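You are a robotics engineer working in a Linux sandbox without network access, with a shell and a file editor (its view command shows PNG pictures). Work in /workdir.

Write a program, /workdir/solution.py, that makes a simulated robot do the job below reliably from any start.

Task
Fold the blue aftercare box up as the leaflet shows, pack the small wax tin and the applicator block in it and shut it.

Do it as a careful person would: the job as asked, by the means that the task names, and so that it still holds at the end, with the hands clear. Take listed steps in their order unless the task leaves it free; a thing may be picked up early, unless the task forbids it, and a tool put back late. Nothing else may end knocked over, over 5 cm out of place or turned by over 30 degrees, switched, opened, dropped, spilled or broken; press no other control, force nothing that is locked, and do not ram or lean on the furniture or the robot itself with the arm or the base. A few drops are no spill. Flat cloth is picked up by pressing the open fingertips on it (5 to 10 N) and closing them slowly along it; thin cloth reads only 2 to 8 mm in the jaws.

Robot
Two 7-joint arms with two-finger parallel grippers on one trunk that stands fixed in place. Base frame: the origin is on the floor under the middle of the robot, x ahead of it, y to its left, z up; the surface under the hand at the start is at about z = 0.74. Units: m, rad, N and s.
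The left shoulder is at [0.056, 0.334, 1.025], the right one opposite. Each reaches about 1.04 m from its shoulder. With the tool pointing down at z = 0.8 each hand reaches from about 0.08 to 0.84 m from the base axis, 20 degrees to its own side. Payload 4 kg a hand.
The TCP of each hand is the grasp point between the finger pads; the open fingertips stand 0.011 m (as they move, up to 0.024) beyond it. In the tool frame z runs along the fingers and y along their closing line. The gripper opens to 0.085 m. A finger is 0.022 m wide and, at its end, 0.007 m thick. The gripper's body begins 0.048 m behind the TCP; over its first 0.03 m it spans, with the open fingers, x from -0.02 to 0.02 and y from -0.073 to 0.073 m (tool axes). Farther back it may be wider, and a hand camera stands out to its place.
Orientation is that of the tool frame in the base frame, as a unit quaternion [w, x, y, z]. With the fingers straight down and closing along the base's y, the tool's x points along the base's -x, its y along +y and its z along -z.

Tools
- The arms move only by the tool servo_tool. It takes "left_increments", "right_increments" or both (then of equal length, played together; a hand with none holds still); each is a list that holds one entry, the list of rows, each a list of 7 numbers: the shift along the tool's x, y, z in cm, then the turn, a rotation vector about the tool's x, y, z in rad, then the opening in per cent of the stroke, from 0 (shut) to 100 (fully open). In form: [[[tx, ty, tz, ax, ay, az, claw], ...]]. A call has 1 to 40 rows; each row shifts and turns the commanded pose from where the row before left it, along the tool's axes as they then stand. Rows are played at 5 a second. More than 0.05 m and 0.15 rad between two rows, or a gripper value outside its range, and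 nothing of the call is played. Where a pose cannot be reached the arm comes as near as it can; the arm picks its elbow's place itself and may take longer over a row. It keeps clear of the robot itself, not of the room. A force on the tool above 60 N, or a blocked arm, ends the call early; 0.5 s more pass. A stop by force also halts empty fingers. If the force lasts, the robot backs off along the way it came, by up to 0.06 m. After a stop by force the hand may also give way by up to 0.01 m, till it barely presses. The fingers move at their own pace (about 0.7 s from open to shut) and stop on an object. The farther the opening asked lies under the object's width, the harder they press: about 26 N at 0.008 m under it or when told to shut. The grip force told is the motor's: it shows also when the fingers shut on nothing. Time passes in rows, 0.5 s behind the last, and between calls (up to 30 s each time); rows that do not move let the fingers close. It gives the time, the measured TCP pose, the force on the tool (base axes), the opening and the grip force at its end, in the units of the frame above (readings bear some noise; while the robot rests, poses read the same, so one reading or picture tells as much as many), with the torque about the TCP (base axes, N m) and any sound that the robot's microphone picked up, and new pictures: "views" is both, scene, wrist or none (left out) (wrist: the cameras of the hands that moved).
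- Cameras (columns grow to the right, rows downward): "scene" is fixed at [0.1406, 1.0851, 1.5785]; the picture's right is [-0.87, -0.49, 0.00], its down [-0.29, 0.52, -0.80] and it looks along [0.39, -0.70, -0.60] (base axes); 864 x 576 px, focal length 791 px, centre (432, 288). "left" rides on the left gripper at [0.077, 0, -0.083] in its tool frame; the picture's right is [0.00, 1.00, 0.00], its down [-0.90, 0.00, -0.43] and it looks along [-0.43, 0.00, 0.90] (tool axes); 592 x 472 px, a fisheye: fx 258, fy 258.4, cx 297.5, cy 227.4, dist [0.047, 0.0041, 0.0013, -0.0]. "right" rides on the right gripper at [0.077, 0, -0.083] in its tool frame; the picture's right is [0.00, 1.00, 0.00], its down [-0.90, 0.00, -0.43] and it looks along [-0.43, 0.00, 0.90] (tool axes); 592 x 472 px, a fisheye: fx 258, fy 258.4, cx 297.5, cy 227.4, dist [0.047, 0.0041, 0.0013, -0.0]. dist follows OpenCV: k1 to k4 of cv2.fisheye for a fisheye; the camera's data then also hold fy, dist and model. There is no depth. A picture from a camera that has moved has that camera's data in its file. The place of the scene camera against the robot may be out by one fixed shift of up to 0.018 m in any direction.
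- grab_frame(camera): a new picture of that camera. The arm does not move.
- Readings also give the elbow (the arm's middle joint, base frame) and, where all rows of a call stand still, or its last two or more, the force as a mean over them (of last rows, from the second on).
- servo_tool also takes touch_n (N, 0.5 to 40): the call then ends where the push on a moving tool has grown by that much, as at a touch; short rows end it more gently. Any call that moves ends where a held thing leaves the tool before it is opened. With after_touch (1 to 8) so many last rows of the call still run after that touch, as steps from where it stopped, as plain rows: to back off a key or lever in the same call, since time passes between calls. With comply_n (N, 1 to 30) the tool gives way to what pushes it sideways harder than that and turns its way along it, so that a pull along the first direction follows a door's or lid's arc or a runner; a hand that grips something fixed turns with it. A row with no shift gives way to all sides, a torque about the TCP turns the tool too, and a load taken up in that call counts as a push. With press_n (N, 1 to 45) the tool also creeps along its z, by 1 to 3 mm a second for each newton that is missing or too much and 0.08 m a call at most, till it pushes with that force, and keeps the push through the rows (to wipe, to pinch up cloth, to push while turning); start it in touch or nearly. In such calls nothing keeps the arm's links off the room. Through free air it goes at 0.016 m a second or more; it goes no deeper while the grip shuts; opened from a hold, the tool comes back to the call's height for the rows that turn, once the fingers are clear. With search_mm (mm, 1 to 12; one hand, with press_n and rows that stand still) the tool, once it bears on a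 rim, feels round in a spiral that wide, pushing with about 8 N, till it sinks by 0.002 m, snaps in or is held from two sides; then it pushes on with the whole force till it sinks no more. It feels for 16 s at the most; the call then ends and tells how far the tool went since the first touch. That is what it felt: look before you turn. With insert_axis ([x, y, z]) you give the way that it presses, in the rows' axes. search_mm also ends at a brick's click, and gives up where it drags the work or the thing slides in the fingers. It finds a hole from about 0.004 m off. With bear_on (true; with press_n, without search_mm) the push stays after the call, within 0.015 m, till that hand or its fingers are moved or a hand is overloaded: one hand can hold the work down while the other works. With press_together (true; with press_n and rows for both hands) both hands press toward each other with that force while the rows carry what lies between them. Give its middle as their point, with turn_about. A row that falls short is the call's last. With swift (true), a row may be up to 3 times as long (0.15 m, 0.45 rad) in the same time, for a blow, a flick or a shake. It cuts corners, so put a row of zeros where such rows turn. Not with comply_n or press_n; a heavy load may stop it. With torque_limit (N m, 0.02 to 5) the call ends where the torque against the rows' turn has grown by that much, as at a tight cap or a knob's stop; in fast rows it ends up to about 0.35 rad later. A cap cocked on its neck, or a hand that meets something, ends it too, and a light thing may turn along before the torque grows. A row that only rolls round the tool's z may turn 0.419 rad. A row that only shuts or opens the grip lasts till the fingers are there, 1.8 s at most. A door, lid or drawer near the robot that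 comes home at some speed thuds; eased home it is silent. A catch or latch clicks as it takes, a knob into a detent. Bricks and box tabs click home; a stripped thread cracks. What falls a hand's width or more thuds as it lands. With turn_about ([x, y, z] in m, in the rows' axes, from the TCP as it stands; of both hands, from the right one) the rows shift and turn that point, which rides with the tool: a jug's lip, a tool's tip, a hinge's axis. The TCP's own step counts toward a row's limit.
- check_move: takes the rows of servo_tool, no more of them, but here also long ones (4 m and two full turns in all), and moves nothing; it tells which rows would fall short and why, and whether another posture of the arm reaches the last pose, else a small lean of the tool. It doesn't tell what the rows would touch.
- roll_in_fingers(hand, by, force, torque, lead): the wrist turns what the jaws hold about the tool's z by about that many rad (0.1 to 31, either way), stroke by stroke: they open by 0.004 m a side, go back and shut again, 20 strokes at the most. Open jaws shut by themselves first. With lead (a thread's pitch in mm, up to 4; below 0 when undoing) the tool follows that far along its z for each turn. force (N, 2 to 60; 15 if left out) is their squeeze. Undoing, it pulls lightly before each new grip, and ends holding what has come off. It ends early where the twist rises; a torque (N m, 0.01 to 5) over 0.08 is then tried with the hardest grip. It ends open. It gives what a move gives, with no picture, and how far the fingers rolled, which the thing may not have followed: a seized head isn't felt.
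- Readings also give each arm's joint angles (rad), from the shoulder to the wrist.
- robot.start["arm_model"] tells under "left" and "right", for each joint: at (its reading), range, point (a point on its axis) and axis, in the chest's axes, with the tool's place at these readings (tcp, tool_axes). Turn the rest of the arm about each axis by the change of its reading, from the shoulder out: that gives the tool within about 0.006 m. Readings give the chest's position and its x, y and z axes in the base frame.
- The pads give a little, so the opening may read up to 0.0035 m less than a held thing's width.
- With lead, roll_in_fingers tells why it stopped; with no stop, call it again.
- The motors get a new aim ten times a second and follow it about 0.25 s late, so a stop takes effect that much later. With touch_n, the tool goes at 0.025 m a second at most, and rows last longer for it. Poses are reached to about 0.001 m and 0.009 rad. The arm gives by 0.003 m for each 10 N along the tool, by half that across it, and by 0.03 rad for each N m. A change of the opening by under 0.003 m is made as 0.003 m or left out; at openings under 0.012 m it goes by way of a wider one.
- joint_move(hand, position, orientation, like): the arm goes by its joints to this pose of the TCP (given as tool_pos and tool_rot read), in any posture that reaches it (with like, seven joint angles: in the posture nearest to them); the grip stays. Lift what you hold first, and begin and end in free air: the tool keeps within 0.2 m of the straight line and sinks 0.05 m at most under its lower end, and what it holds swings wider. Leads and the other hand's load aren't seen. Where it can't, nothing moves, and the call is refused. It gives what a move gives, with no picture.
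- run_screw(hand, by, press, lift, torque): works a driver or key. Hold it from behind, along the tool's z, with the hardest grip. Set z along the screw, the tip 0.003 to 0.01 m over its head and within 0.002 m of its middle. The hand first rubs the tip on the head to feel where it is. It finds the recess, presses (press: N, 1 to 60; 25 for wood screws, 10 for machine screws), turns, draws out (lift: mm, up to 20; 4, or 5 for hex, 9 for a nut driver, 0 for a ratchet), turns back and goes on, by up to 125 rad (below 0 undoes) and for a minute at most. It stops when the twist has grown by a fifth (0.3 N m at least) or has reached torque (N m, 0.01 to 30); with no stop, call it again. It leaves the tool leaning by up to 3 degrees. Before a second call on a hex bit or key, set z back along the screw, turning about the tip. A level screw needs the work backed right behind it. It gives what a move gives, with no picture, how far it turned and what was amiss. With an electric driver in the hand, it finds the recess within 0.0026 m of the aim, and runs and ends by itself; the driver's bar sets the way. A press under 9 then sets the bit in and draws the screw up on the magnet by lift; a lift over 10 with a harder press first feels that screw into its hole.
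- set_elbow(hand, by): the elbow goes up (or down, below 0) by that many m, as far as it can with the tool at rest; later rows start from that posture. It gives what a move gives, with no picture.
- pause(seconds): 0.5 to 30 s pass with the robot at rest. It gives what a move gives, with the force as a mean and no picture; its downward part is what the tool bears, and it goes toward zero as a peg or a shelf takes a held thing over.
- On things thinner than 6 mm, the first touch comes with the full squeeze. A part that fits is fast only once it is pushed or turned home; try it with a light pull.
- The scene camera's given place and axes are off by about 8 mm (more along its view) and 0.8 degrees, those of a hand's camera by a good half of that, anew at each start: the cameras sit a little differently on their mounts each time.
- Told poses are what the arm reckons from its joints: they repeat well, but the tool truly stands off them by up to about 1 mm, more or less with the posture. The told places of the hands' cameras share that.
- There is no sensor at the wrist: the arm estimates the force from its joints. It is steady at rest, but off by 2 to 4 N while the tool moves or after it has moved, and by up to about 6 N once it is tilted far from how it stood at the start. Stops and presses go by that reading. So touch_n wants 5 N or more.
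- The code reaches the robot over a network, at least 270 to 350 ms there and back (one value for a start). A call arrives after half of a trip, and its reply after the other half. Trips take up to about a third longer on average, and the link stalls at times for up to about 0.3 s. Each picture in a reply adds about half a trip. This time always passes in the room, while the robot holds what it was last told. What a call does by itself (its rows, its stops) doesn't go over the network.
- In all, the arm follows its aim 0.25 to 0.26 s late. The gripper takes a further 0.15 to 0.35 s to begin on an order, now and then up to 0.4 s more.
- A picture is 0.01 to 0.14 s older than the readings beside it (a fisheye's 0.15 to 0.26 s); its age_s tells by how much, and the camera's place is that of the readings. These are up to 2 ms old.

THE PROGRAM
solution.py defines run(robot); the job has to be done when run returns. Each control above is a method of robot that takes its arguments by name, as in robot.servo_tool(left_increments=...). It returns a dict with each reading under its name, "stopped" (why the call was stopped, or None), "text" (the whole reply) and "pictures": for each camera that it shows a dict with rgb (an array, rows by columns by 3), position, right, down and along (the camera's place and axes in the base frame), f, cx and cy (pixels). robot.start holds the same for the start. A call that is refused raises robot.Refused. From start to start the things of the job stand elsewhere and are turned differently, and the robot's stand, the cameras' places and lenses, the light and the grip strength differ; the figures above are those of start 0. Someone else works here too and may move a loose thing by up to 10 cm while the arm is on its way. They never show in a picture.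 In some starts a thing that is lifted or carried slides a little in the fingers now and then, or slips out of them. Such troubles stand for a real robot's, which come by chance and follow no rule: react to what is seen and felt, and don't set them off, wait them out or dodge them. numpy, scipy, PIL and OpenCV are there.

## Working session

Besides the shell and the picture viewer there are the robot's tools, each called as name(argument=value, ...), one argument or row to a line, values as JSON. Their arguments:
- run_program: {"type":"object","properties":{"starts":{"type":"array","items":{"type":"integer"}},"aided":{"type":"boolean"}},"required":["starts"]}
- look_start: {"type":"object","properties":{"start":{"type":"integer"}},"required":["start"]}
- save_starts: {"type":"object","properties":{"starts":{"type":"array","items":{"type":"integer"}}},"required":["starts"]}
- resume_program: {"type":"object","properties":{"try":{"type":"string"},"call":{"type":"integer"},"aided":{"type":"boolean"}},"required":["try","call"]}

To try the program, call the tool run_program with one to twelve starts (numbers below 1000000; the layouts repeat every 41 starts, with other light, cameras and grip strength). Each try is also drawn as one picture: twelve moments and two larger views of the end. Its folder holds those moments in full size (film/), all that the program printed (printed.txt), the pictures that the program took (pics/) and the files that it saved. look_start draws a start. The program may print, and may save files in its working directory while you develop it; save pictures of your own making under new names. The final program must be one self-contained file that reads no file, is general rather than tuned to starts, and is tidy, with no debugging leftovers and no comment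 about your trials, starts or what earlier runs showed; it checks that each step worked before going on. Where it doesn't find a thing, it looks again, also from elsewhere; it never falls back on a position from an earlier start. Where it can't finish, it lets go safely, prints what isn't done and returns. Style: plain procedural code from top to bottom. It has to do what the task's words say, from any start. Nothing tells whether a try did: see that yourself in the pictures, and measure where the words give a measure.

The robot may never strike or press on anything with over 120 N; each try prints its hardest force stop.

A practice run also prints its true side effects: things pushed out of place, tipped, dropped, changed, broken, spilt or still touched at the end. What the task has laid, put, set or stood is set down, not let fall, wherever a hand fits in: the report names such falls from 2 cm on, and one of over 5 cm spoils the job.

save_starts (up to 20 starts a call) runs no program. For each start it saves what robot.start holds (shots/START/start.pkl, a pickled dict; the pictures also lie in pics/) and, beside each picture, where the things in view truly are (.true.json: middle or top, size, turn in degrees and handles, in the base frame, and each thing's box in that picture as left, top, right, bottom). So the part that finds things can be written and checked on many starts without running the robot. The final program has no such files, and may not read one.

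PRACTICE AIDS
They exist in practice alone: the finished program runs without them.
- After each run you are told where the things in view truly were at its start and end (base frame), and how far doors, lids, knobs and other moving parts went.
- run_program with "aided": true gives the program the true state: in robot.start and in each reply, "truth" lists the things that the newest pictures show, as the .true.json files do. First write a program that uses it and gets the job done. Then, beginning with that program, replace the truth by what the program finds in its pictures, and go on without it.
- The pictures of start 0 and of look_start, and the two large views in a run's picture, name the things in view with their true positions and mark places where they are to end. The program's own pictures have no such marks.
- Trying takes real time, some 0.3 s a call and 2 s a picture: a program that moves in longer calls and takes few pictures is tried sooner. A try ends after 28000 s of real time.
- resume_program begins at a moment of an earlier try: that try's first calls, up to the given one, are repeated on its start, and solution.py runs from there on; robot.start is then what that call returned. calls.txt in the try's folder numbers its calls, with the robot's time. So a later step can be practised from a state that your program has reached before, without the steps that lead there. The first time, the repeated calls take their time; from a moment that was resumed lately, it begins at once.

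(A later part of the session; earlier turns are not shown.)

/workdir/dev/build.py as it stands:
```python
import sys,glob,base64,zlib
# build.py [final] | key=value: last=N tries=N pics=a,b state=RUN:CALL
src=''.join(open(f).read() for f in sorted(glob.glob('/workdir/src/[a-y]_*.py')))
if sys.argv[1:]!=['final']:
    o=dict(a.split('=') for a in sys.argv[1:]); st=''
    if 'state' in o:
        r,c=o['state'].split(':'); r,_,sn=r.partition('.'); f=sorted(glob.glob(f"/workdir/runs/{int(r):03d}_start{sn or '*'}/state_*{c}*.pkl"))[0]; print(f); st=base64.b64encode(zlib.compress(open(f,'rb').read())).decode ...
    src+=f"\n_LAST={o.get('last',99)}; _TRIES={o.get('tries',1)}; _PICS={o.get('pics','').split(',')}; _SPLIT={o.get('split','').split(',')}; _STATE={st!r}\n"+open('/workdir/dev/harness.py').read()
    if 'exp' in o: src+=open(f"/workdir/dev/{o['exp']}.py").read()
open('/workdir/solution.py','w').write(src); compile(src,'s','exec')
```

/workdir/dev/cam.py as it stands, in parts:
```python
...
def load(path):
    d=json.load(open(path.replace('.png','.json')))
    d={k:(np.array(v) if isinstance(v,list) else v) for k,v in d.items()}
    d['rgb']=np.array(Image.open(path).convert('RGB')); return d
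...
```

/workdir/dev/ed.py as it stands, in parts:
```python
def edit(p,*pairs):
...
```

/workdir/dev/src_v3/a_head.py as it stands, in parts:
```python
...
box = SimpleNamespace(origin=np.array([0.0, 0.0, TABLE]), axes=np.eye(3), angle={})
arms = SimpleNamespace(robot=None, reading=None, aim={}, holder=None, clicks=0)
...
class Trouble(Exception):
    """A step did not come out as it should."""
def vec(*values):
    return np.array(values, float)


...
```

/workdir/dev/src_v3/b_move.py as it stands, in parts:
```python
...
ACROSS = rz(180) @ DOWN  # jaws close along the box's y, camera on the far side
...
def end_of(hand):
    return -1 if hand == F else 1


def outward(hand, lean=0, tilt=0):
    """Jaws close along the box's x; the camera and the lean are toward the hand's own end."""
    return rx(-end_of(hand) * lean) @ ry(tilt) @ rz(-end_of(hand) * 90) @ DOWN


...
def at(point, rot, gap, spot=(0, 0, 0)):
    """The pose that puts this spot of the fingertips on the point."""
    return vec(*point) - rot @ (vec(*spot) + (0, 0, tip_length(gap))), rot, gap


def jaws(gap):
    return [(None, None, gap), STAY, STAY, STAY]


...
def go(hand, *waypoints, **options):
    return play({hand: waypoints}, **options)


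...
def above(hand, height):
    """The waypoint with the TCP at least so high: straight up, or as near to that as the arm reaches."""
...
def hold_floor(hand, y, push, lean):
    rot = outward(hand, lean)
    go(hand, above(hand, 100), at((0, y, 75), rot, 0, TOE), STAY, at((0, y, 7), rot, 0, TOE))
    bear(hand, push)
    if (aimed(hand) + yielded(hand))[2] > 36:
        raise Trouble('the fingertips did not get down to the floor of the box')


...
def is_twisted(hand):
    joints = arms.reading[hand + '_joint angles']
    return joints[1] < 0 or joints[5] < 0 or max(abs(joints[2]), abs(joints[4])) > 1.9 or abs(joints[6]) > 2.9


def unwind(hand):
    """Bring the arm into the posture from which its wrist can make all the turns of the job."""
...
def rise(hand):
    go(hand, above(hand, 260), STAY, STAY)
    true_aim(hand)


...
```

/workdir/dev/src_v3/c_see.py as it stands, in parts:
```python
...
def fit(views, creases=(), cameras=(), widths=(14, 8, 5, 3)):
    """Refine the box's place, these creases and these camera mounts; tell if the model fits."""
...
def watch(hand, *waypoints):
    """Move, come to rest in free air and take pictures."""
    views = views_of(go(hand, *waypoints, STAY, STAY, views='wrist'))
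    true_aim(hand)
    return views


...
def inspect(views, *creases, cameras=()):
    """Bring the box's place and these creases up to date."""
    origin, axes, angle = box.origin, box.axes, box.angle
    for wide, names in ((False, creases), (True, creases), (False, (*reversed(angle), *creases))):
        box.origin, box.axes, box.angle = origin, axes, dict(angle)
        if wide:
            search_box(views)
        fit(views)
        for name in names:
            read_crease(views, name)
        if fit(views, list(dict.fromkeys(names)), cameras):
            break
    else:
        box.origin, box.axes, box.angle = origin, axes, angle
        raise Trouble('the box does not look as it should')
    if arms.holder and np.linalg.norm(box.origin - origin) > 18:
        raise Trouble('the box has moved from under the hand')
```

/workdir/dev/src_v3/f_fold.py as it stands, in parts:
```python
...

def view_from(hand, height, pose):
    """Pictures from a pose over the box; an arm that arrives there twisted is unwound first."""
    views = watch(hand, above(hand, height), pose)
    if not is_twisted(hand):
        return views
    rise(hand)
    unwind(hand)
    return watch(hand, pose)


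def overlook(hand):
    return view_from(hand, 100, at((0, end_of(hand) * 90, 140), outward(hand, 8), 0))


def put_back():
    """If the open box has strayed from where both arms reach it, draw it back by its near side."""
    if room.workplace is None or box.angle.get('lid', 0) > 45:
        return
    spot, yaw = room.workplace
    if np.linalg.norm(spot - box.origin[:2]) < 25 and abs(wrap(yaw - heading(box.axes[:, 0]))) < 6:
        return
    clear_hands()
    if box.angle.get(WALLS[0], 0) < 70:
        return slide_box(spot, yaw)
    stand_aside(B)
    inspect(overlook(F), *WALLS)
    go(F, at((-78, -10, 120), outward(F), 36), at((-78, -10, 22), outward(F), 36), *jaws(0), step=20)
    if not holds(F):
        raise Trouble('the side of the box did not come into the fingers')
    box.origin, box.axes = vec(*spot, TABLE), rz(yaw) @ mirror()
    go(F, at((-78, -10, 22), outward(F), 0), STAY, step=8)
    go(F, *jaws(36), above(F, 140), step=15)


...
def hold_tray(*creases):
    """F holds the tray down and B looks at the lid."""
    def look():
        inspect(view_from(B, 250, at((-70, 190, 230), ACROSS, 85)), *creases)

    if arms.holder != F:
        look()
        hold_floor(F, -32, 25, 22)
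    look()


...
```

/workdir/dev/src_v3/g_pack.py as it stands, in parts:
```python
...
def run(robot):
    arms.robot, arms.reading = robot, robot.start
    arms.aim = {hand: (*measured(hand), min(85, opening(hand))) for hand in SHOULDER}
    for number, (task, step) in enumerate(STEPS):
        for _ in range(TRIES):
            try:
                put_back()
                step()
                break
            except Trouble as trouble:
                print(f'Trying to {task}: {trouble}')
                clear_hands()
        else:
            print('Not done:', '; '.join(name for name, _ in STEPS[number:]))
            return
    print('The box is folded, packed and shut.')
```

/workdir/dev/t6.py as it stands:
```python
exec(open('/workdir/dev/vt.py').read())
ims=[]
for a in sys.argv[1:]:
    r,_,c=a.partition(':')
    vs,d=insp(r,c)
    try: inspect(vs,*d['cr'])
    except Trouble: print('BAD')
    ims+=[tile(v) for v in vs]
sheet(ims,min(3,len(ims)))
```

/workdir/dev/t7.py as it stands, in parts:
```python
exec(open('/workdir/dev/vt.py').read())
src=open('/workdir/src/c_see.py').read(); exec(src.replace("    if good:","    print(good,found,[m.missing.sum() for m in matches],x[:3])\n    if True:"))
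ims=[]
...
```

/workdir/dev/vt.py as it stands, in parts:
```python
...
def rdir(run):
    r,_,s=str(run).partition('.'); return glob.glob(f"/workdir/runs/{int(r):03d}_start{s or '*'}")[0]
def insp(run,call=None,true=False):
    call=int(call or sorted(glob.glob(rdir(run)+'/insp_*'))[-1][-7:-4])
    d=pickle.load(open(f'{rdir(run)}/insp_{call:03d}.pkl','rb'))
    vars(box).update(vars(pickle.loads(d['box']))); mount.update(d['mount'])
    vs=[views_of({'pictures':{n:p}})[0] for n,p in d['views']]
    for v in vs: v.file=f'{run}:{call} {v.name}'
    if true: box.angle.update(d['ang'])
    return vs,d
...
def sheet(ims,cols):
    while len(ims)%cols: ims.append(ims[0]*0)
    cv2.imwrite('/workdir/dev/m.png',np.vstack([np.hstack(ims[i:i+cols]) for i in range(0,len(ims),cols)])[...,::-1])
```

View /workdir/dev/m.png

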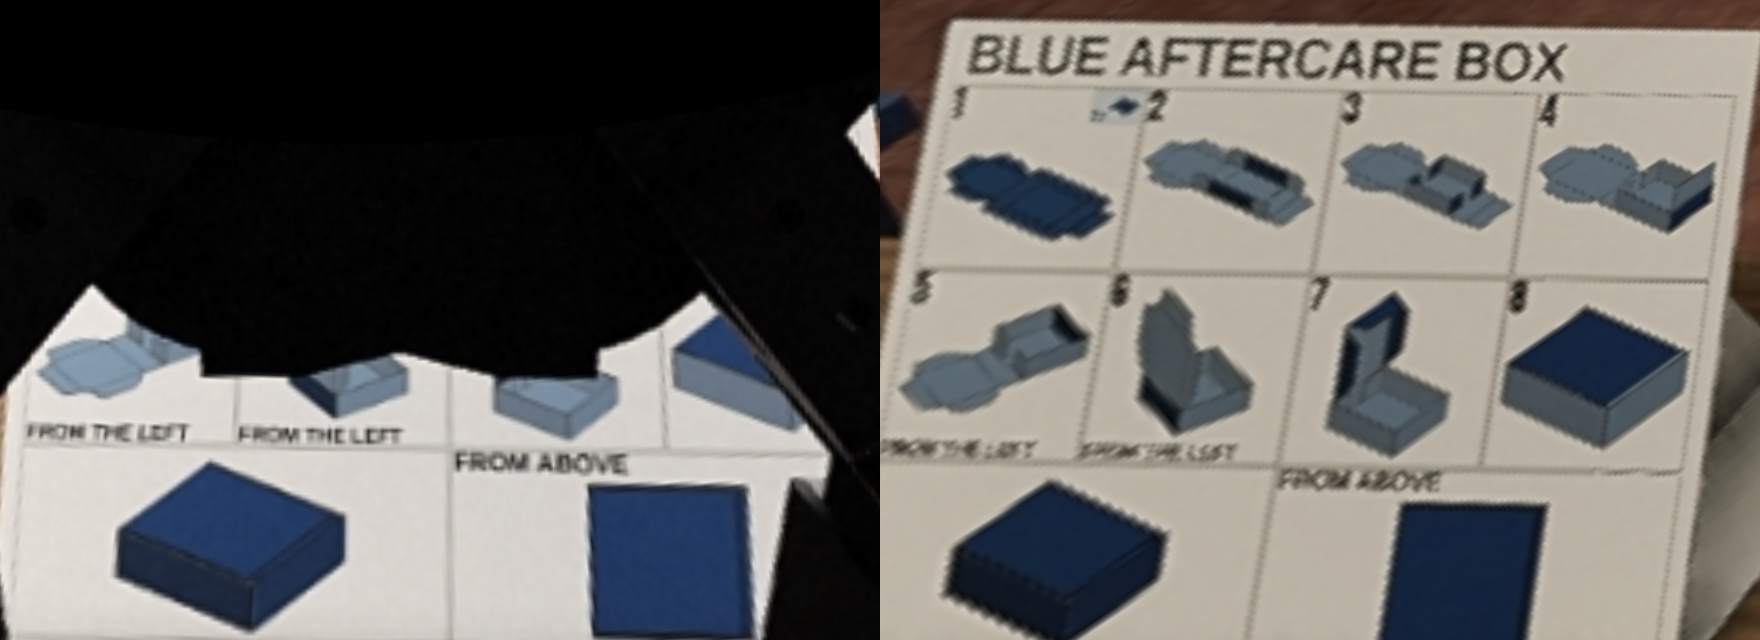

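```bash
cd /workdir; python3 - <<'E'
import re
exec(open('dev/ed.py').read())
edit('f_fold.py',(("def view_from(hand, height, pose):","def put_back():"),'''def view_from(hand, height, pose):
    """Pictures from a pose over the box; an arm that arrives there twisted is unwound first."""
    views = watch(hand, above(hand, height), pose)
    if not is_twisted(hand):
        return views
    rise(hand)
    unwind(hand)
    return watch(hand, pose)


def examine(hand, height, pose, creases):
    """Inspect the box from a pose or, failing that, from higher up and farther off."""
    point, rot, gap = pose
    views = view_from(hand, height, pose)
    try:
        inspect(views, *creases)
    except Trouble:
        inspect(view_from(hand, height, (point + (15, end_of(hand) * 20, 45), rot, gap)), *creases)


def overlook(hand, *creases):
    examine(hand, 100, at((0, end_of(hand) * 90, 140), outward(hand, 8), 0), creases)


'''),
('''    def look():
        inspect(view_from(B, 250, at((-70, 190, 230), ACROSS, 85)), *creases)

    if arms.holder != F:
        look()
        hold_floor(F, -32, 25, 22)
    look()
''','''    over_lid = at((-70, 190, 230), ACROSS, 85)
    if arms.holder != F:
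        examine(B, 250, over_lid, creases)
        hold_floor(F, -32, 25, 22)
    examine(B, 250, over_lid, creases)
'''))
s=open('src/f_fold.py').read()
s=re.sub(r"inspect\(overlook\((\w+)\), ",r"overlook(\1, ",s)
open('src/f_fold.py','w').write(s)
edit('g_pack.py',("            except Trouble as trouble:\n                print(f'Trying","            except (Trouble, ValueError, cv2.error) as trouble:\n                print(f'Trying"))
E
sed -n 1,50p src/f_fold.py; grep -n "overlook" src/*.py; cat dev/ed.py
```

```text
# ---------------------------------------------------------------- folding the tray

WALLS = [('side', s) for s in SIDES]
WINGS = [('wing', s) for s in SIDES]


def view_from(hand, height, pose):
    """Pictures from a pose over the box; an arm that arrives there twisted is unwound first."""
    views = watch(hand, above(hand, height), pose)
    if not is_twisted(hand):
        return views
    rise(hand)
    unwind(hand)
    return watch(hand, pose)


def examine(hand, height, pose, creases):
    """Inspect the box from a pose or, failing that, from higher up and farther off."""
    point, rot, gap = pose
    views = view_from(hand, height, pose)
    try:
        inspect(views, *creases)
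    except Trouble:
        inspect(view_from(hand, height, (point + (15, end_of(hand) * 20, 45), rot, gap)), *creases)


def overlook(hand, *creases):
    examine(hand, 100, at((0, end_of(hand) * 90, 140), outward(hand, 8), 0), creases)


def put_back():
    """If the open box has strayed from where both arms reach it, draw it back by its near side."""
    if room.workplace is None or box.angle.get('lid', 0) > 45:
        return
    spot, yaw = room.workplace
    if np.linalg.norm(spot - box.origin[:2]) < 25 and abs(wrap(yaw - heading(box.axes[:, 0]))) < 6:
        return
    clear_hands()
    if box.angle.get(WALLS[0], 0) < 70:
        return slide_box(spot, yaw)
    stand_aside(B)
    overlook(F, *WALLS)
    go(F, at((-78, -10, 120), outward(F), 36), at((-78, -10, 22), outward(F), 36), *jaws(0), step=20)
    if not holds(F):
        raise Trouble('the side of the box did not come into the fingers')
    box.origin, box.axes = vec(*spot, TABLE), rz(yaw) @ mirror()
    go(F, at((-78, -10, 22), outward(F), 0), STAY, step=8)
    go(F, *jaws(36), above(F, 140), step=15)


src/f_fold.py:27:def overlook(hand, *creases):
src/f_fold.py:42:    overlook(F, *WALLS)
src/f_fold.py:101:    overlook(B, *WALLS)
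src/f_fold.py:104:        overlook(B, *WALLS)
src/f_fold.py:131:    overlook(hand, *WALLS, *ears)
src/f_fold.py:134:        overlook(hand, *WALLS, *ears)
src/f_fold.py:155:        overlook(F, 'front', 'inner')
src/f_fold.py:231:        overlook(F, *WALLS, 'front', 'inner')
def edit(p,*pairs):
    p='/workdir/src/'+p if '/' not in p else p
    s=open(p).read()
    for a,b in pairs:
        if isinstance(a,tuple):
            assert s.count(a[0])==1,(p,a,s.count(a[0]))
            i=s.index(a[0]); j=s.index(a[1],i) if a[1] else len(s); s=s[:i]+b+s[j:]
        else:
            assert s.count(a)==1,(p,a,s.count(a)); s=s.replace(a,b)
    open(p,'w').write(s)
```

```bash
cd /workdir; python3 - <<'E'
exec(open('dev/ed.py').read())
edit('c_see.py',("""        if fit(views, list(dict.fromkeys(names)), cameras):
            break
    else:
        box.origin, box.axes, box.angle = origin, axes, angle
        raise Trouble('the box does not look as it should')
    if arms.holder and np.linalg.norm(box.origin - origin) > 18:
        raise Trouble('the box has moved from under the hand')
""","""        if fit(views, list(dict.fromkeys(names)), cameras):
            return
    box.origin, box.axes, box.angle = origin, axes, angle
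    raise Trouble('the box does not look as it should')
"""))
edit('f_fold.py',("""    point, rot, gap = pose
    views = view_from(hand, height, pose)
""","""    (point, rot, gap), before = pose, box.origin
    views = view_from(hand, height, pose)
"""),("""rot, gap)), *creases)
""","""rot, gap)), *creases)
    if arms.holder and np.linalg.norm(box.origin - before) > 18:
        raise Trouble('the box has moved from under the hand')
"""))
E
cat > dev/x47.py <<'E'

# force: roll_over is abandoned once right after it has rolled; every first inspection fails
_ro=roll_over; _n=[0,0]
def roll_over():
    _ro(); _n[0]+=1
    if _n[0]==1: raise Trouble('forced')
_in=inspect
def inspect(views,*a,**k):
    if _sys._getframe(1).f_code.co_name=='examine':
        _n[1]+=1
        if _n[1]%2: raise Trouble('forced')
    _in(views,*a,**k)
E
ls runs/099_start40/state*; python3 dev/build.py tries=4 last=9 state=99.40:lock_front exp=x47
```

```text
runs/099_start40/state_000_set_out.pkl
runs/099_start40/state_027_fold_sides.pkl
runs/099_start40/state_055_fold_back_ears.pkl
runs/099_start40/state_068_fold_front_ears.pkl
runs/099_start40/state_080_raise_front.pkl
runs/099_start40/state_088_lock_front.pkl
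runs/099_start40/state_103_raise_back.pkl
runs/099_start40/state_115_fold_wings.pkl
runs/099_start40/state_142_fold_flap.pkl
runs/099_start40/state_153_pack_tin.pkl
runs/099_start40/state_165_pack_block.pkl
runs/099_start40/state_177_shut.pkl
/workdir/runs/099_start40/state_088_lock_front.pkl
```

resume_program(
  try="099_start40",
  call=88,
  aided=true,
)

```text
start 40: the program ran to its end; ended at 661 s after 88 calls; force stops 0; side effects: none; picture: runs/100_start40/film.png
truly, at the start (base frame, m): blue aftercare box middle [0.622, 0.172, 0.741], turned 22.0 degrees; small wax tin middle [0.457, -0.061, 0.749], turned -126.0 degrees; blue aftercare box inside top [0.621, 0.174, 0.743], turned 22.0 degrees; applicator block middle [0.565, -0.099, 0.749], turned -113.0 degrees; blue aftercare box left back ear middle [0.488, 0.234, 0.741], turned to 0.0 degrees (shut 90.0, open 0.0); blue aftercare box back wall middle [0.583, 0.272, 0.741], turned to -0.0 degrees (shut 90.0, open 0.0); blue aftercare box left lid wing middle [0.459, 0.337, 0.741], turned to 0.0 degrees (shut 90.0, open 0.0); blue aftercare box left side middle [0.527, 0.135, 0.741], turned to -0.0 degrees (shut 90.0, open 0.0); blue aftercare box lid middle [0.545, 0.367, 0.741], turned to 0.0 degrees (shut 90.0, open 0.0); blue aftercare box right back ear middle [0.678, 0.309, 0.741], turned to 0.0 degrees (shut 90.0, open 0.0); blue aftercare box left front ear middle [0.566, 0.035, 0.741], turned to -0.0 degrees (shut 90.0, open 0.0); blue aftercare box right lid wing middle [0.629, 0.404, 0.741], turned to 0.0 degrees (shut 90.0, open 0.0); blue aftercare box lid flap middle [0.509, 0.458, 0.741], turned to 0.0 degrees (shut 90.0, open 0.0); blue aftercare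 box right side middle [0.717, 0.21, 0.741], turned to -0.0 degrees (shut 90.0, open 0.0); blue aftercare box front wall middle [0.661, 0.073, 0.741], turned to -0.0 degrees (shut 90.0, open 0.0); blue aftercare box wall top middle [0.672, 0.046, 0.741], turned to -0.0 degrees (shut 90.0, open 0.0)
truly, at the end (base frame, m): blue aftercare box middle [0.527, 0.173, 0.741], turned -3.0 degrees; small wax tin middle [0.457, -0.061, 0.749], turned -126.0 degrees; blue aftercare box inside top [0.527, 0.175, 0.743], turned -3.0 degrees; applicator block middle [0.565, -0.099, 0.749], turned -113.0 degrees; blue aftercare box wall top middle [0.523, 0.095, 0.793], turned to 89.3 degrees (shut 90.0, open 0.0); blue aftercare box lid flap middle [0.537, 0.412, 0.891], turned to 48.8 degrees (shut 90.0, open 0.0); blue aftercare box inner wall middle [0.523, 0.099, 0.767], turned to 89.9 degrees (shut 90.0, open 0.0); blue aftercare box front wall middle [0.523, 0.091, 0.767], turned to 89.4 degrees (shut 90.0, open 0.0); blue aftercare box right front ear middle [0.57, 0.093, 0.767], turned to 89.6 degrees (shut 90.0, open 0.0); blue aftercare box right side middle [0.603, 0.17, 0.767], turned to 89.4 degrees (shut 90.0, open 0.0); blue aftercare box left side middle [0.45, 0.177, 0.767], turned to 89.5 degrees (shut 90.0, open 0.0); blue aftercare box left lid wing middle [0.465, 0.348, 0.835], turned to 97.7 degrees (shut 90.0, open 0.0); blue aftercare box right back ear middle [0.578, 0.248, 0.767], turned to 92.7 degrees (shut 90.0, open 0.0); blue aftercare box left back ear middle [0.482, 0.252, 0.767], turned to 92.9 degrees (shut 90.0, open 0.0); blue aftercare box lid middle [0.535, 0.356, 0.818], turned to 12.2 degrees (shut 90.0, open 0.0); blue aftercare box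 right lid wing middle [0.605, 0.342, 0.835], turned to 94.9 degrees (shut 90.0, open 0.0)
truly, parts that move: blue aftercare box left back ear turns from 90 (shut) to 0 (open) degrees: 0 at the start, -29.9 to 157.9 on the way, 92.9 at the end; blue aftercare box back wall turns from 90 (shut) to 0 (open) degrees: -0 at the start, -0.9 to 60.1 on the way, 30 at the end; blue aftercare box left lid wing turns from 90 (shut) to 0 (open) degrees: 0 at the start, 0 to 164.2 on the way, 97.7 at the end; blue aftercare box left side turns from 90 (shut) to 0 (open) degrees: -0 at the start, -0 to 147.4 on the way, 89.5 at the end; blue aftercare box lid turns from 90 (shut) to 0 (open) degrees: 0 at the start, -0.1 to 43.6 on the way, 12.2 at the end; blue aftercare box right back ear turns from 90 (shut) to 0 (open) degrees: 0 at the start, -27.9 to 157.4 on the way, 92.7 at the end; blue aftercare box left front ear turns from 90 (shut) to 0 (open) degrees: -0 at the start, -29.9 to 158.2 on the way, 89.6 at the end; blue aftercare box right lid wing turns from 90 (shut) to 0 (open) degrees: 0 at the start, 0 to 159.6 on the way, 94.9 at the end
Trying to roll the front wall over and lock it: forced
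The box is folded, packed and shut.
```

```bash
cd /workdir; grep -E "^==|SEE|roll_over|press_tabs|stopped" runs/100_*/dev.log | cut -c1-150 | head -60
```

```text
== lock_front at call 88 [527.6 162.7] -1.6
89 349s roll_over<roll_over F[ 33.3 -189.1  64.2] e[0.3 0.8 0.2] f[-0 -0 2] o44.8/0 hold[-0.2 37.2][ 0 3 34] 
90 358s roll_over<roll_over F[ 33.4 -67  56.9] e[0.4 2.9 5 ] f[-2 2 6] o36.8/1 hold[-0.2 37.2][ 0 3 34] 
91 360s roll_over<roll_over F[ 35.3 -63.9 48.3] e[ 2.3 5.1 14.9] f[-3 2 18] o35.2/5 hold[-0.2 37.2][ 0 3 33] 
92 363s roll_over<roll_over F[ 34.8 -74.5 38.8] e[1.8 3.9 4.3] f[1 4 4] o14.4/18 hold[-0.2 37 ][ 0 3 33] 
93 365s roll_over<roll_over F[ 32.3 -76.1 34.9] e[-0.7 0.7 1.2] f[-1 3 1] o21.1/1 hold[-0.2 37 ][ 0 3 34] 
94 368s roll_over<roll_over F[ 32.6 -77  33.9] e[-0.4 1.4 -0.6] f[-3 4 1] o9.1/24 hold[-0.2 37 ][ 0 3 34] 
== TROUBLE forced
== lock_front at call 101 [527.6 162.7] -1.6
   SEE box[-1.1  4.   2. ] 0.7d t0 s- 88/88 s+ 88/88 front 53/52 inner 68/71
107 401s roll_over<roll_over F[ 32.6 -116.6  59.1] e[-0.4 -0  0.3] f[-1 0 0] o80.8/0 hold[ 0.1 36 ][-1 1 34] 
108 410s roll_over<roll_over F[ 33 -68.3 33.7] e[-0  0.7 0.3] f[-3 3 1] o33.6/1 hold[ 0.2 36 ][-2 3 34] 
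109 413s roll_over<roll_over F[ 32.9 -74.8 32.4] e[-0.1 3.6 -2.1] f[1 9 0] o9.1/25 hold[ 0.2 35.6][-2 1 34] 
110 416s let_go<press_tabs B[ 0.1 35 89.9] e[-0.1 -0.6 -0.1] f[0 1 2] o0.0/19 
111 418s press_tabs<lock_front B[-60.5 38.7 115.3] e[ 0.4 -0.2 0.4] f[-1 0 4] o0.0/19 
112 420s press_tabs<lock_front B[-61.7 -76.5 86.3] e[-0.9 -0.4 -0.6] f[1 1 6] o0.0/18 
113 423s bear<press_tabs B[-62.4 -75.7 79.2] e[ 3.7 -2.6 14.5] f[-3 1 31] o0.0/19 
114 424s bear<press_tabs B[-62.8 -75.7 78.8] e[ 8.5 -4.1 23.3] f[-1 1 45] o0.0/19 
115 427s press_tabs<lock_front F[ 33.2 -78.4 32.7] e[ 0.2 0 -1.8] f[-1 1 1] o14.1/0 hold[-62.8 -74.7][ 2 3 39] heard: click, click
116 429s let_go<press_tabs B[-63.8 -75.2 99.8] e[-1 -0.5 -0.2] f[1 2 2] o0.0/19 
117 431s press_tabs<lock_front B[-60.2 120.6 191.6] e[-0.5 0.3 -0 ] f[-1 1 2] o40.0/0 
118 435s press_tabs<lock_front F[ 32.4 -78.2 109.5] e[-0.6 0.2 -0.5] f[-1 -0 1] o30.1/0 
== raise_back at call 118 [528. 160.] -1.7
   SEE box[ 0.6 -1.3  2. ] 0.1d t0 back 1/-0 lid 0/0
   SEE box[ 0.7 -1.7  1. ] 0.1d t0 back 2/0 lid -2/-0
== fold_wings at call 132 [526.4 161.7] -2.1
   SEE box[-0.1 -0.9  1. ] 0.3d t0 back 32/30 lid 10/-99 w- -1/0 w+ -1/-99
   SEE box[-0.3 -1.2  1. ] -0.3d t0 back 32/30 lid 10/-99 w- 54/54 w+ -0/-99
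   SEE box[ 0.7 -0.6  1. ] 0.2d t0 back 31/31 lid 10/-99 w- 54/54 w+ 54/-99
   SEE box[0.3 0.3 1. ] 0.4d t0 back 31/-99 lid 14/14 w- 99/98 w+ 95/-99
   SEE box[-0.5 -1.3  1. ] 0.4d t0 back 31/31 lid 14/-99 w- 98/98 w+ 95/-99
== fold_flap at call 164 [526.6 173.3] -2.4
   SEE box[ 0.6 -1.4  1. ] -0.5d t0 back 33/30 lid 7/-99 flap 140/49
```

```bash
cd /workdir; for r in runs/099_* runs/095_* runs/094_*; do grep -E "SEE.*flap" $r/dev.log | tail -1 | grep -o "back.*" | tr '\n' ';'; done; echo; for r in runs/099_*; do grep -E "SEE.*lid" $r/dev.log | tail -1 | grep -o "back.*" | tr '\n' ';'; done; ls runs/100*/insp* | tail -1; python3 dev/t6.py 100.40:$(ls runs/100*/insp* | tail -1 | grep -o "[0-9]*.pkl" | cut -c1-3) 99.40:146 99.40:195
```

```text
back 28/29 lid 11/-99 flap 52/49;back 32/30 lid 9/-99 flap 54/48;back 31/30 lid 10/-99 flap 51/49;back 31/30 lid 10/-99 flap 53/49;back 30/30 lid 13/-99 flap 51/49;back 31/30 lid 9/-99 flap 53/49;back 31/29 lid 8/11 flap 51/49;back 31/30 lid 10/-99 flap 52/50;back 30/30 lid 12/-99 flap 52/49;back 29/30 lid 12/-99 flap 53/49;back 31/30 lid 10/-99 flap 54/50;back 30/30 lid 9/-99 flap 52/49;back 29/30 lid 13/-99 flap 53/49;back 30/30 lid 11/-99 flap 52/49;back 29/29 lid 11/-99 flap 53/49;back 31/30 lid 11/-99 flap 51/48;back 30/30 lid 11/-99 flap 52/49;back 31/31 lid 11/-99 flap 51/50;back 30/30 lid 12/-99 flap 51/50;back 30/30 lid 10/-99 flap 52/50;back 30/30 lid 10/-99 flap 52/49;back 28/28 lid 11/-99 flap 52/48;back 29/28 lid 11/-99 flap 54/49;back 30/31 lid 11/-99 flap 52/50;back 29/30 lid 9/-99 flap 53/50;back 30/29 lid 9/-99 flap 55/49;back 27/27 lid 13/-99 flap 52/48;back 30/30 lid 8/-99 flap 51/50;back 30/30 lid 12/-99 flap 51/49;
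back 86/-99 lid 93/93;back 87/-99 lid 92/93;back 86/-99 lid 93/93;back 87/-99 lid 93/93;back 89/-99 lid 85/93;back 86/88 lid 93/93;back 87/88 lid 92/93;back 86/88 lid 92/93;back 86/-99 lid 92/93;back 86/-99 lid 93/93;back 86/-99 lid 92/93;runs/100_start40/insp_169.pkl
```

View /workdir/dev/m.png

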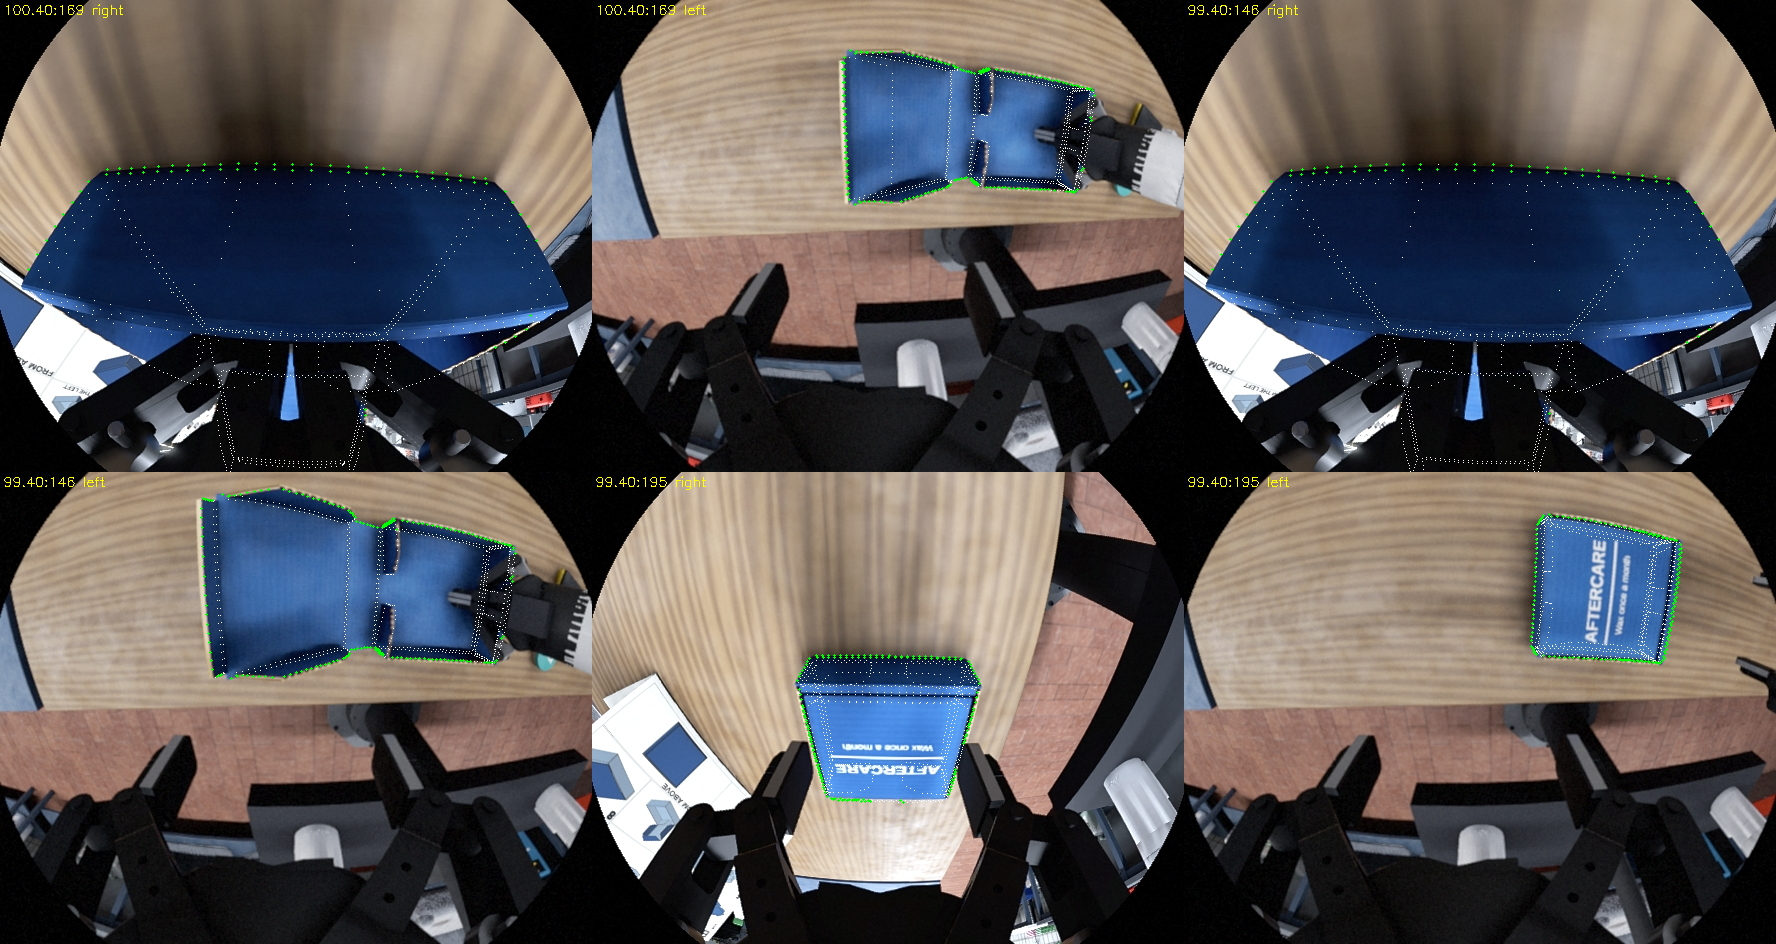

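```bash
cd /workdir; sed -i 's/point + (15, end_of(hand) \* 20, 45)/point + (20, 0, 45)/; s/from higher up and farther off/from higher up and to one side/' src/f_fold.py; grep -B1 -H -E "carry<.*(LEFT|left the tool)" runs/0[6-9]*/dev.log | grep -v "^--" | sed 's/runs\///; s/\/dev.log//' | cut -c1-120; grep -h "set_down<" runs/09[4-9]*/dev.log | grep -E "o[45][0-9.]*/[1-9][0-9]" | awk '{print $6}' | tr '\n' ' '
```

```text
089_start11-9 40s take<set_out B[-161.3 -159.7  22.8] e[ 0.3 -0.4 -0.1] f[ 0 -1 1] o55.6/35 
089_start11:10 42s carry<set_out B[-130.7 -203.7  47.2] e[-73.2 107.2  2.2] f[ 0 -0 1] o44.4/0 stopped in row 6 (left ha
089_start5-180 685s take<pack F[ 140.7 -292.9  25.4] e[0.2 0.3 1.5] f[0 1 3] o42.0/8 
089_start5:181 688s carry<pack F[ 95.2 -185.7  46.9] e[ 95.2 -225.7 -48.6] f[1 1 1] o37.6/0 stopped in row 6 (right hand
089_start5-200 737s take<pack F[ 123.7 -253.2  25.4] e[ 0.4 -0.3 1.5] f[0 0 4] o41.6/8 
089_start5:201 739s carry<pack F[ 95.7 -186.7  50.8] e[ 95.7 -226.7 -44.7] f[1 0 2] o38.4/0 stopped in row 5 (right hand
095_start434-150 591s take<pack F[ 132.7 -338.7  23.1] e[0.3 0.7 0.2] f[ 1 -0 2] o55.1/25 
095_start434:151 592s carry<pack F[ 93.5 -249.7  44.9] e[ 93.5 -218.7 -52.5] f[ 1 -0 0] o44.3/0 stopped in row 6 (right 
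099_start34-154 604s take<pack F[ 16.9 -281.6  23.1] e[0.5 0.1 0.2] f[ 1 -1 1] o55.4/41 
099_start34:155 606s carry<pack F[ 11.5 -196.9  46.6] e[ 11.5 -165.9 -50.8] f[ 0 -0 0] o44.3/0 stopped in row 7 (right h
-31.4 -414.4 -492.5 -27.6 38.2 -32 -30.5 -31 -29.5 -30.4 -388.9 -30.6 39.4 -31.6 28.6] -31.6 38.7 -31.5 -30.9 28.4] 23.6] -30 -31.5 -30.3 -30.7 -30.5 -31 -31.7 -29 -30.9 -29 -30.6 -31.1 38.7 -31.5 41.6 -32.4 -31 -31.1 -32.6 
```

```bash
cd /workdir; sed -n 17,32p src/f_fold.py; cat > dev/x48.py <<'E'

# force a drop of each thing once, at a given place of its way
_carry=carry; _DROP={'tin':(10,-72),'block':(20,-88)}
def carry(hand,name,goal,rot=None):
    if name in _DROP:
        _carry(hand,name,vec(*_DROP.pop(name),0),rot)
        go(hand,*jaws(75),views='wrist')
        raise Trouble('forced drop')
    return _carry(hand,name,goal,rot)
E
python3 dev/build.py tries=6 state=99.40:pack_tin exp=x48
```

```text
def examine(hand, height, pose, creases):
    """Inspect the box from a pose or, failing that, from higher up and to one side."""
    (point, rot, gap), before = pose, box.origin
    views = view_from(hand, height, pose)
    try:
        inspect(views, *creases)
    except Trouble:
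        inspect(view_from(hand, height, (point + (20, 0, 45), rot, gap)), *creases)
    if arms.holder and np.linalg.norm(box.origin - before) > 18:
        raise Trouble('the box has moved from under the hand')


def overlook(hand, *creases):
    examine(hand, 100, at((0, end_of(hand) * 90, 140), outward(hand, 8), 0), creases)


/workdir/runs/099_start40/state_153_pack_tin.pkl
```

resume_program(
  try="099_start40",
  call=153,
  aided=true,
)

```text
start 40: the program ran to its end; ended at 1028 s after 132 calls; force stops 0; side effects: small wax tin was let fall 4 cm into its place; picture: runs/101_start40/film.png
truly, at the start (base frame, m): blue aftercare box middle [0.622, 0.172, 0.741], turned 22.0 degrees; small wax tin middle [0.457, -0.061, 0.749], turned -126.0 degrees; blue aftercare box inside top [0.621, 0.174, 0.743], turned 22.0 degrees; applicator block middle [0.565, -0.099, 0.749], turned -113.0 degrees; blue aftercare box left back ear middle [0.488, 0.234, 0.741], turned to 0.0 degrees (shut 90.0, open 0.0); blue aftercare box back wall middle [0.583, 0.272, 0.741], turned to -0.0 degrees (shut 90.0, open 0.0); blue aftercare box left lid wing middle [0.459, 0.337, 0.741], turned to 0.0 degrees (shut 90.0, open 0.0); blue aftercare box left side middle [0.527, 0.135, 0.741], turned to -0.0 degrees (shut 90.0, open 0.0); blue aftercare box lid middle [0.545, 0.367, 0.741], turned to 0.0 degrees (shut 90.0, open 0.0); blue aftercare box right back ear middle [0.678, 0.309, 0.741], turned to 0.0 degrees (shut 90.0, open 0.0); blue aftercare box left front ear middle [0.566, 0.035, 0.741], turned to -0.0 degrees (shut 90.0, open 0.0); blue aftercare box right lid wing middle [0.629, 0.404, 0.741], turned to 0.0 degrees (shut 90.0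, open 0.0); blue aftercare box lid flap middle [0.509, 0.458, 0.741], turned to 0.0 degrees (shut 90.0, open 0.0); blue aftercare box right side middle [0.717, 0.21, 0.741], turned to -0.0 degrees (shut 90.0, open 0.0); blue aftercare box front wall middle [0.661, 0.073, 0.741], turned to -0.0 degrees (shut 90.0, open 0.0); blue aftercare box wall top middle [0.672, 0.046, 0.741], turned to -0.0 degrees (shut 90.0, open 0.0)
truly, at the end (base frame, m): blue aftercare box middle [0.527, 0.175, 0.741], turned -2.0 degrees; small wax tin middle [0.535, 0.113, 0.771], turned -1.0 degrees; applicator block middle [0.565, -0.099, 0.749], turned -113.0 degrees; blue aftercare box lid flap middle [0.535, 0.415, 0.889], turned to 49.5 degrees (shut 90.0, open 0.0); blue aftercare box lid middle [0.533, 0.359, 0.818], turned to 11.7 degrees (shut 90.0, open 0.0); blue aftercare box right lid wing middle [0.603, 0.346, 0.834], turned to 94.0 degrees (shut 90.0, open 0.0); blue aftercare box right back ear middle [0.578, 0.251, 0.767], turned to 92.7 degrees (shut 90.0, open 0.0)
truly, parts that move: blue aftercare box left back ear turns from 90 (shut) to 0 (open) degrees: 0 at the start, 0 to 93.1 on the way, 92.9 at the end; blue aftercare box back wall turns from 90 (shut) to 0 (open) degrees: -0 at the start, -0.4 to 60.4 on the way, 29.8 at the end; blue aftercare box left lid wing turns from 90 (shut) to 0 (open) degrees: 0 at the start, 0 to 162.1 on the way, 96.5 at the end; blue aftercare box left side turns from 90 (shut) to 0 (open) degrees: -0 at the start, -0 to 89.2 on the way, 89.2 at the end; blue aftercare box lid turns from 90 (shut) to 0 (open) degrees: 0 at the start, 0 to 43.4 on the way, 11.7 at the end; blue aftercare box right back ear turns from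 90 (shut) to 0 (open) degrees: 0 at the start, 0 to 93 on the way, 92.7 at the end; blue aftercare box left front ear turns from 90 (shut) to 0 (open) degrees: -0 at the start, -0 to 93.3 on the way, 89.6 at the end; blue aftercare box right lid wing turns from 90 (shut) to 0 (open) degrees: 0 at the start, -0.1 to 158.1 on the way, 94 at the end
Trying to pack the tin: forced drop
Trying to pack the tin: left hand out of reach, approached as far as the arm can: row 16 (row 16: joint 6 at its end (1 is at the shoulder); short by 0.034 m and 0.07 rad)
The left hand could not draw back fully: left hand out of reach, approached as far as the arm can: row 2 (row 2: joint 6 at its end (1 is at the shoulder); short by 0.011 m and 0.035 rad)
Trying to pack the tin: left hand out of reach, approached as far as the arm can: row 12 (row 12: joint 6 at its end (1 is at the shoulder); short by 0.033 m and 0.14 rad)
The left hand could not draw back fully: left hand out of reach, approached as far as the arm can: row 2 (row 2: joint 6 at its end (1 is at the shoulder); short by 0.013 m and 0.035 rad)
Trying to pack the tin: left hand out of reach, approached as far as the arm can: row 16 (row 16: joint 6 at its end (1 is at the shoulder); short by 0.035 m and 0.07 rad)
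The left hand could not draw back fully: left hand out of reach, approached as far as the arm can: row 1 (row 1: joint 6 at its end (1 is at the shoulder); short by 0.015 m and 0.017 rad)
The left hand could not draw back fully: left hand out of reach, approached as far as the arm can: row 1 (row 1: joint 6 at its end (1 is at the shoulder); short by 0.009 m and 0.0 rad)
Trying to pack the tin: left hand out of reach, approached as far as the arm can: row 16 (row 16: joint 6 at its end (1 is at the shoulder); short by 0.034 m and 0.07 rad)
The left hand could not draw back fully: left hand out of reach, approached as far as the arm can: row 1 (row 1: joint 6 at its end (1 is at the shoulder); short by 0.015 m and 0.017 rad)
The left hand could not draw back fully: left hand out of reach, approached as far as the arm can: row 1 (row 1: joint 6 at its end (1 is at the shoulder); short by 0.009 m and 0.017 rad)
Trying to pack the tin: left hand out of reach, approached as far as the arm can: row 16 (row 16: joint 6 at its end (1 is at the shoulder); short by 0.034 m and 0.052 rad)
The left hand could not draw back fully: left hand out of reach, approached as far as the arm can: row 1 (row 1: joint 6 at its end (1 is at the shoulder); short by 0.006 m and 0.035 rad)
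Not done: pack the tin; pack the block; shut the lid
```

```bash
cd /workdir; grep -E "^==|SEE (tin|block)|stopped" runs/101_*/dev.log | cut -c1-170 | head -60
```

```text
== pack_tin at call 153 [527.7 177.1] -1.7
   SEE tin [456.8 -60.8] (array([-0.2,  0.2]), -9, 0.749, 0)
   SEE tin [457.5 -60.5] (array([0.5, 0.5]), -9, 0.749, 0)
   SEE tin [457.  -60.5] (array([0. , 0.5]), -54, 0.749, 0)
== TROUBLE forced drop
== pack_tin at call 172 [527.5 175.1] -1.7
   SEE tin None None
   SEE tin None None
   SEE tin [570.9  80.2] (array([ 35.9, -32.8]), -30, 0.771, 90)
   SEE tin None None
   SEE tin [573.  69.] (array([ 38., -44.]), -44, 0.771, 90)
   SEE tin None None
== TROUBLE left hand out of reach, approached as far as the arm can: row 16 (row 16: joint 6 at its end (1 is at the shoulder); short by 0.034 m and 0.07 rad)
== pack_tin at call 193 [527.6 175.1] -1.8
   SEE tin None None
   SEE tin [570.8  63.3] (array([ 35.8, -49.7]), -13, 0.771, 90)
   SEE tin None None
   SEE tin [575.  67.] (array([ 40., -46.]), -44, 0.771, 90)
   SEE tin None None
   SEE tin [1073.  405.] (array([538., 292.]), 46, 0.771, 90)
   SEE tin None None
== TROUBLE left hand out of reach, approached as far as the arm can: row 12 (row 12: joint 6 at its end (1 is at the shoulder); short by 0.033 m and 0.14 rad)
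== pack_tin at call 216 [527.6 175.1] -1.7
   SEE tin None None
   SEE tin [1078.  314.] (array([543., 201.]), -44, 0.771, 90)
   SEE tin None None
   SEE tin [568.  78.] (array([ 33., -35.]), -44, 0.771, 90)
   SEE tin None None
   SEE tin [568.  66.] (array([ 33., -47.]), 1, 0.771, 90)
   SEE tin None None
== TROUBLE left hand out of reach, approached as far as the arm can: row 16 (row 16: joint 6 at its end (1 is at the shoulder); short by 0.035 m and 0.07 rad)
== pack_tin at call 239 [527.5 174.9] -1.7
   SEE tin None None
   SEE tin [570.4  64.8] (array([ 35.4, -48.2]), -26, 0.771, 90)
   SEE tin None None
   SEE tin [567.  79.] (array([ 32., -34.]), -44, 0.771, 90)
   SEE tin None None
   SEE tin [574.  68.] (array([ 39., -45.]), -44, 0.771, 90)
   SEE tin None None
== TROUBLE left hand out of reach, approached as far as the arm can: row 16 (row 16: joint 6 at its end (1 is at the shoulder); short by 0.034 m and 0.07 rad)
== pack_tin at call 262 [527.5 175. ] -1.7
   SEE tin None None
   SEE tin [948. 376.] (array([413., 263.]), -44, 0.771, 90)
   SEE tin None None
   SEE tin [567.  79.] (array([ 32., -34.]), -44, 0.771, 90)
   SEE tin None None
   SEE tin [571.  71.] (array([ 36., -42.]), -44, 0.771, 90)
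   SEE tin None None
== TROUBLE left hand out of reach, approached as far as the arm can: row 16 (row 16: joint 6 at its end (1 is at the shoulder); short by 0.034 m and 0.052 rad)
```

```bash
cd /workdir; ls runs/101_start40/pics/*.png | sed 's/.*\///' | head -24 | tr '\n' ' '; cat > /tmp/a.py <<'E'
exec(open('/workdir/dev/vt.py').read())
fs=sorted(glob.glob(rdir('101.40')+'/insp_*.pkl'))
vs,d=insp('101.40',int(fs[1][-7:-4]))
ims=[np.ascontiguousarray(v.data['rgb']) for v in vs]
fs=sorted(glob.glob(rdir('101.40')+'/find_*.pkl'))
d=pickle.load(open(fs[3],'rb')); ims.append(np.ascontiguousarray(d['views'][0][1]['rgb']))
sheet(ims,3)
E
python3 /tmp/a.py
```

```text
201_left.png 201_right.png 203_right.png 204_right.png 205_right.png 209_right.png 210_right.png 221_left.png 221_right.png 224_left.png 225_left.png 225_right.png 225_scene.png 226_left.png 226_right.png 226_scene.png 228_left.png 229_left.png 229_right.png 229_scene.png 231_left.png 233_left.png 243_left.png 243_right.png 
```

View /workdir/dev/m.png

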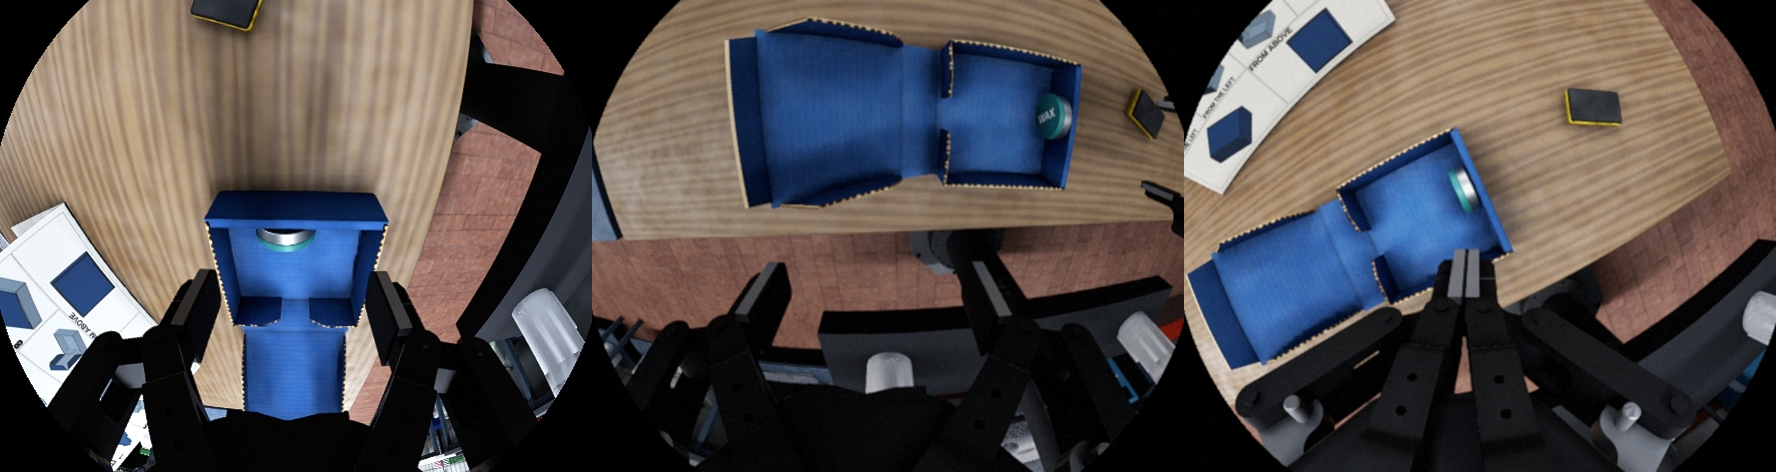

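```bash
cd /workdir; rm -rf dev/src_v3; cp -r src dev/src_v3; python3 dev/build.py tries=5
```

```text
(no output)
```

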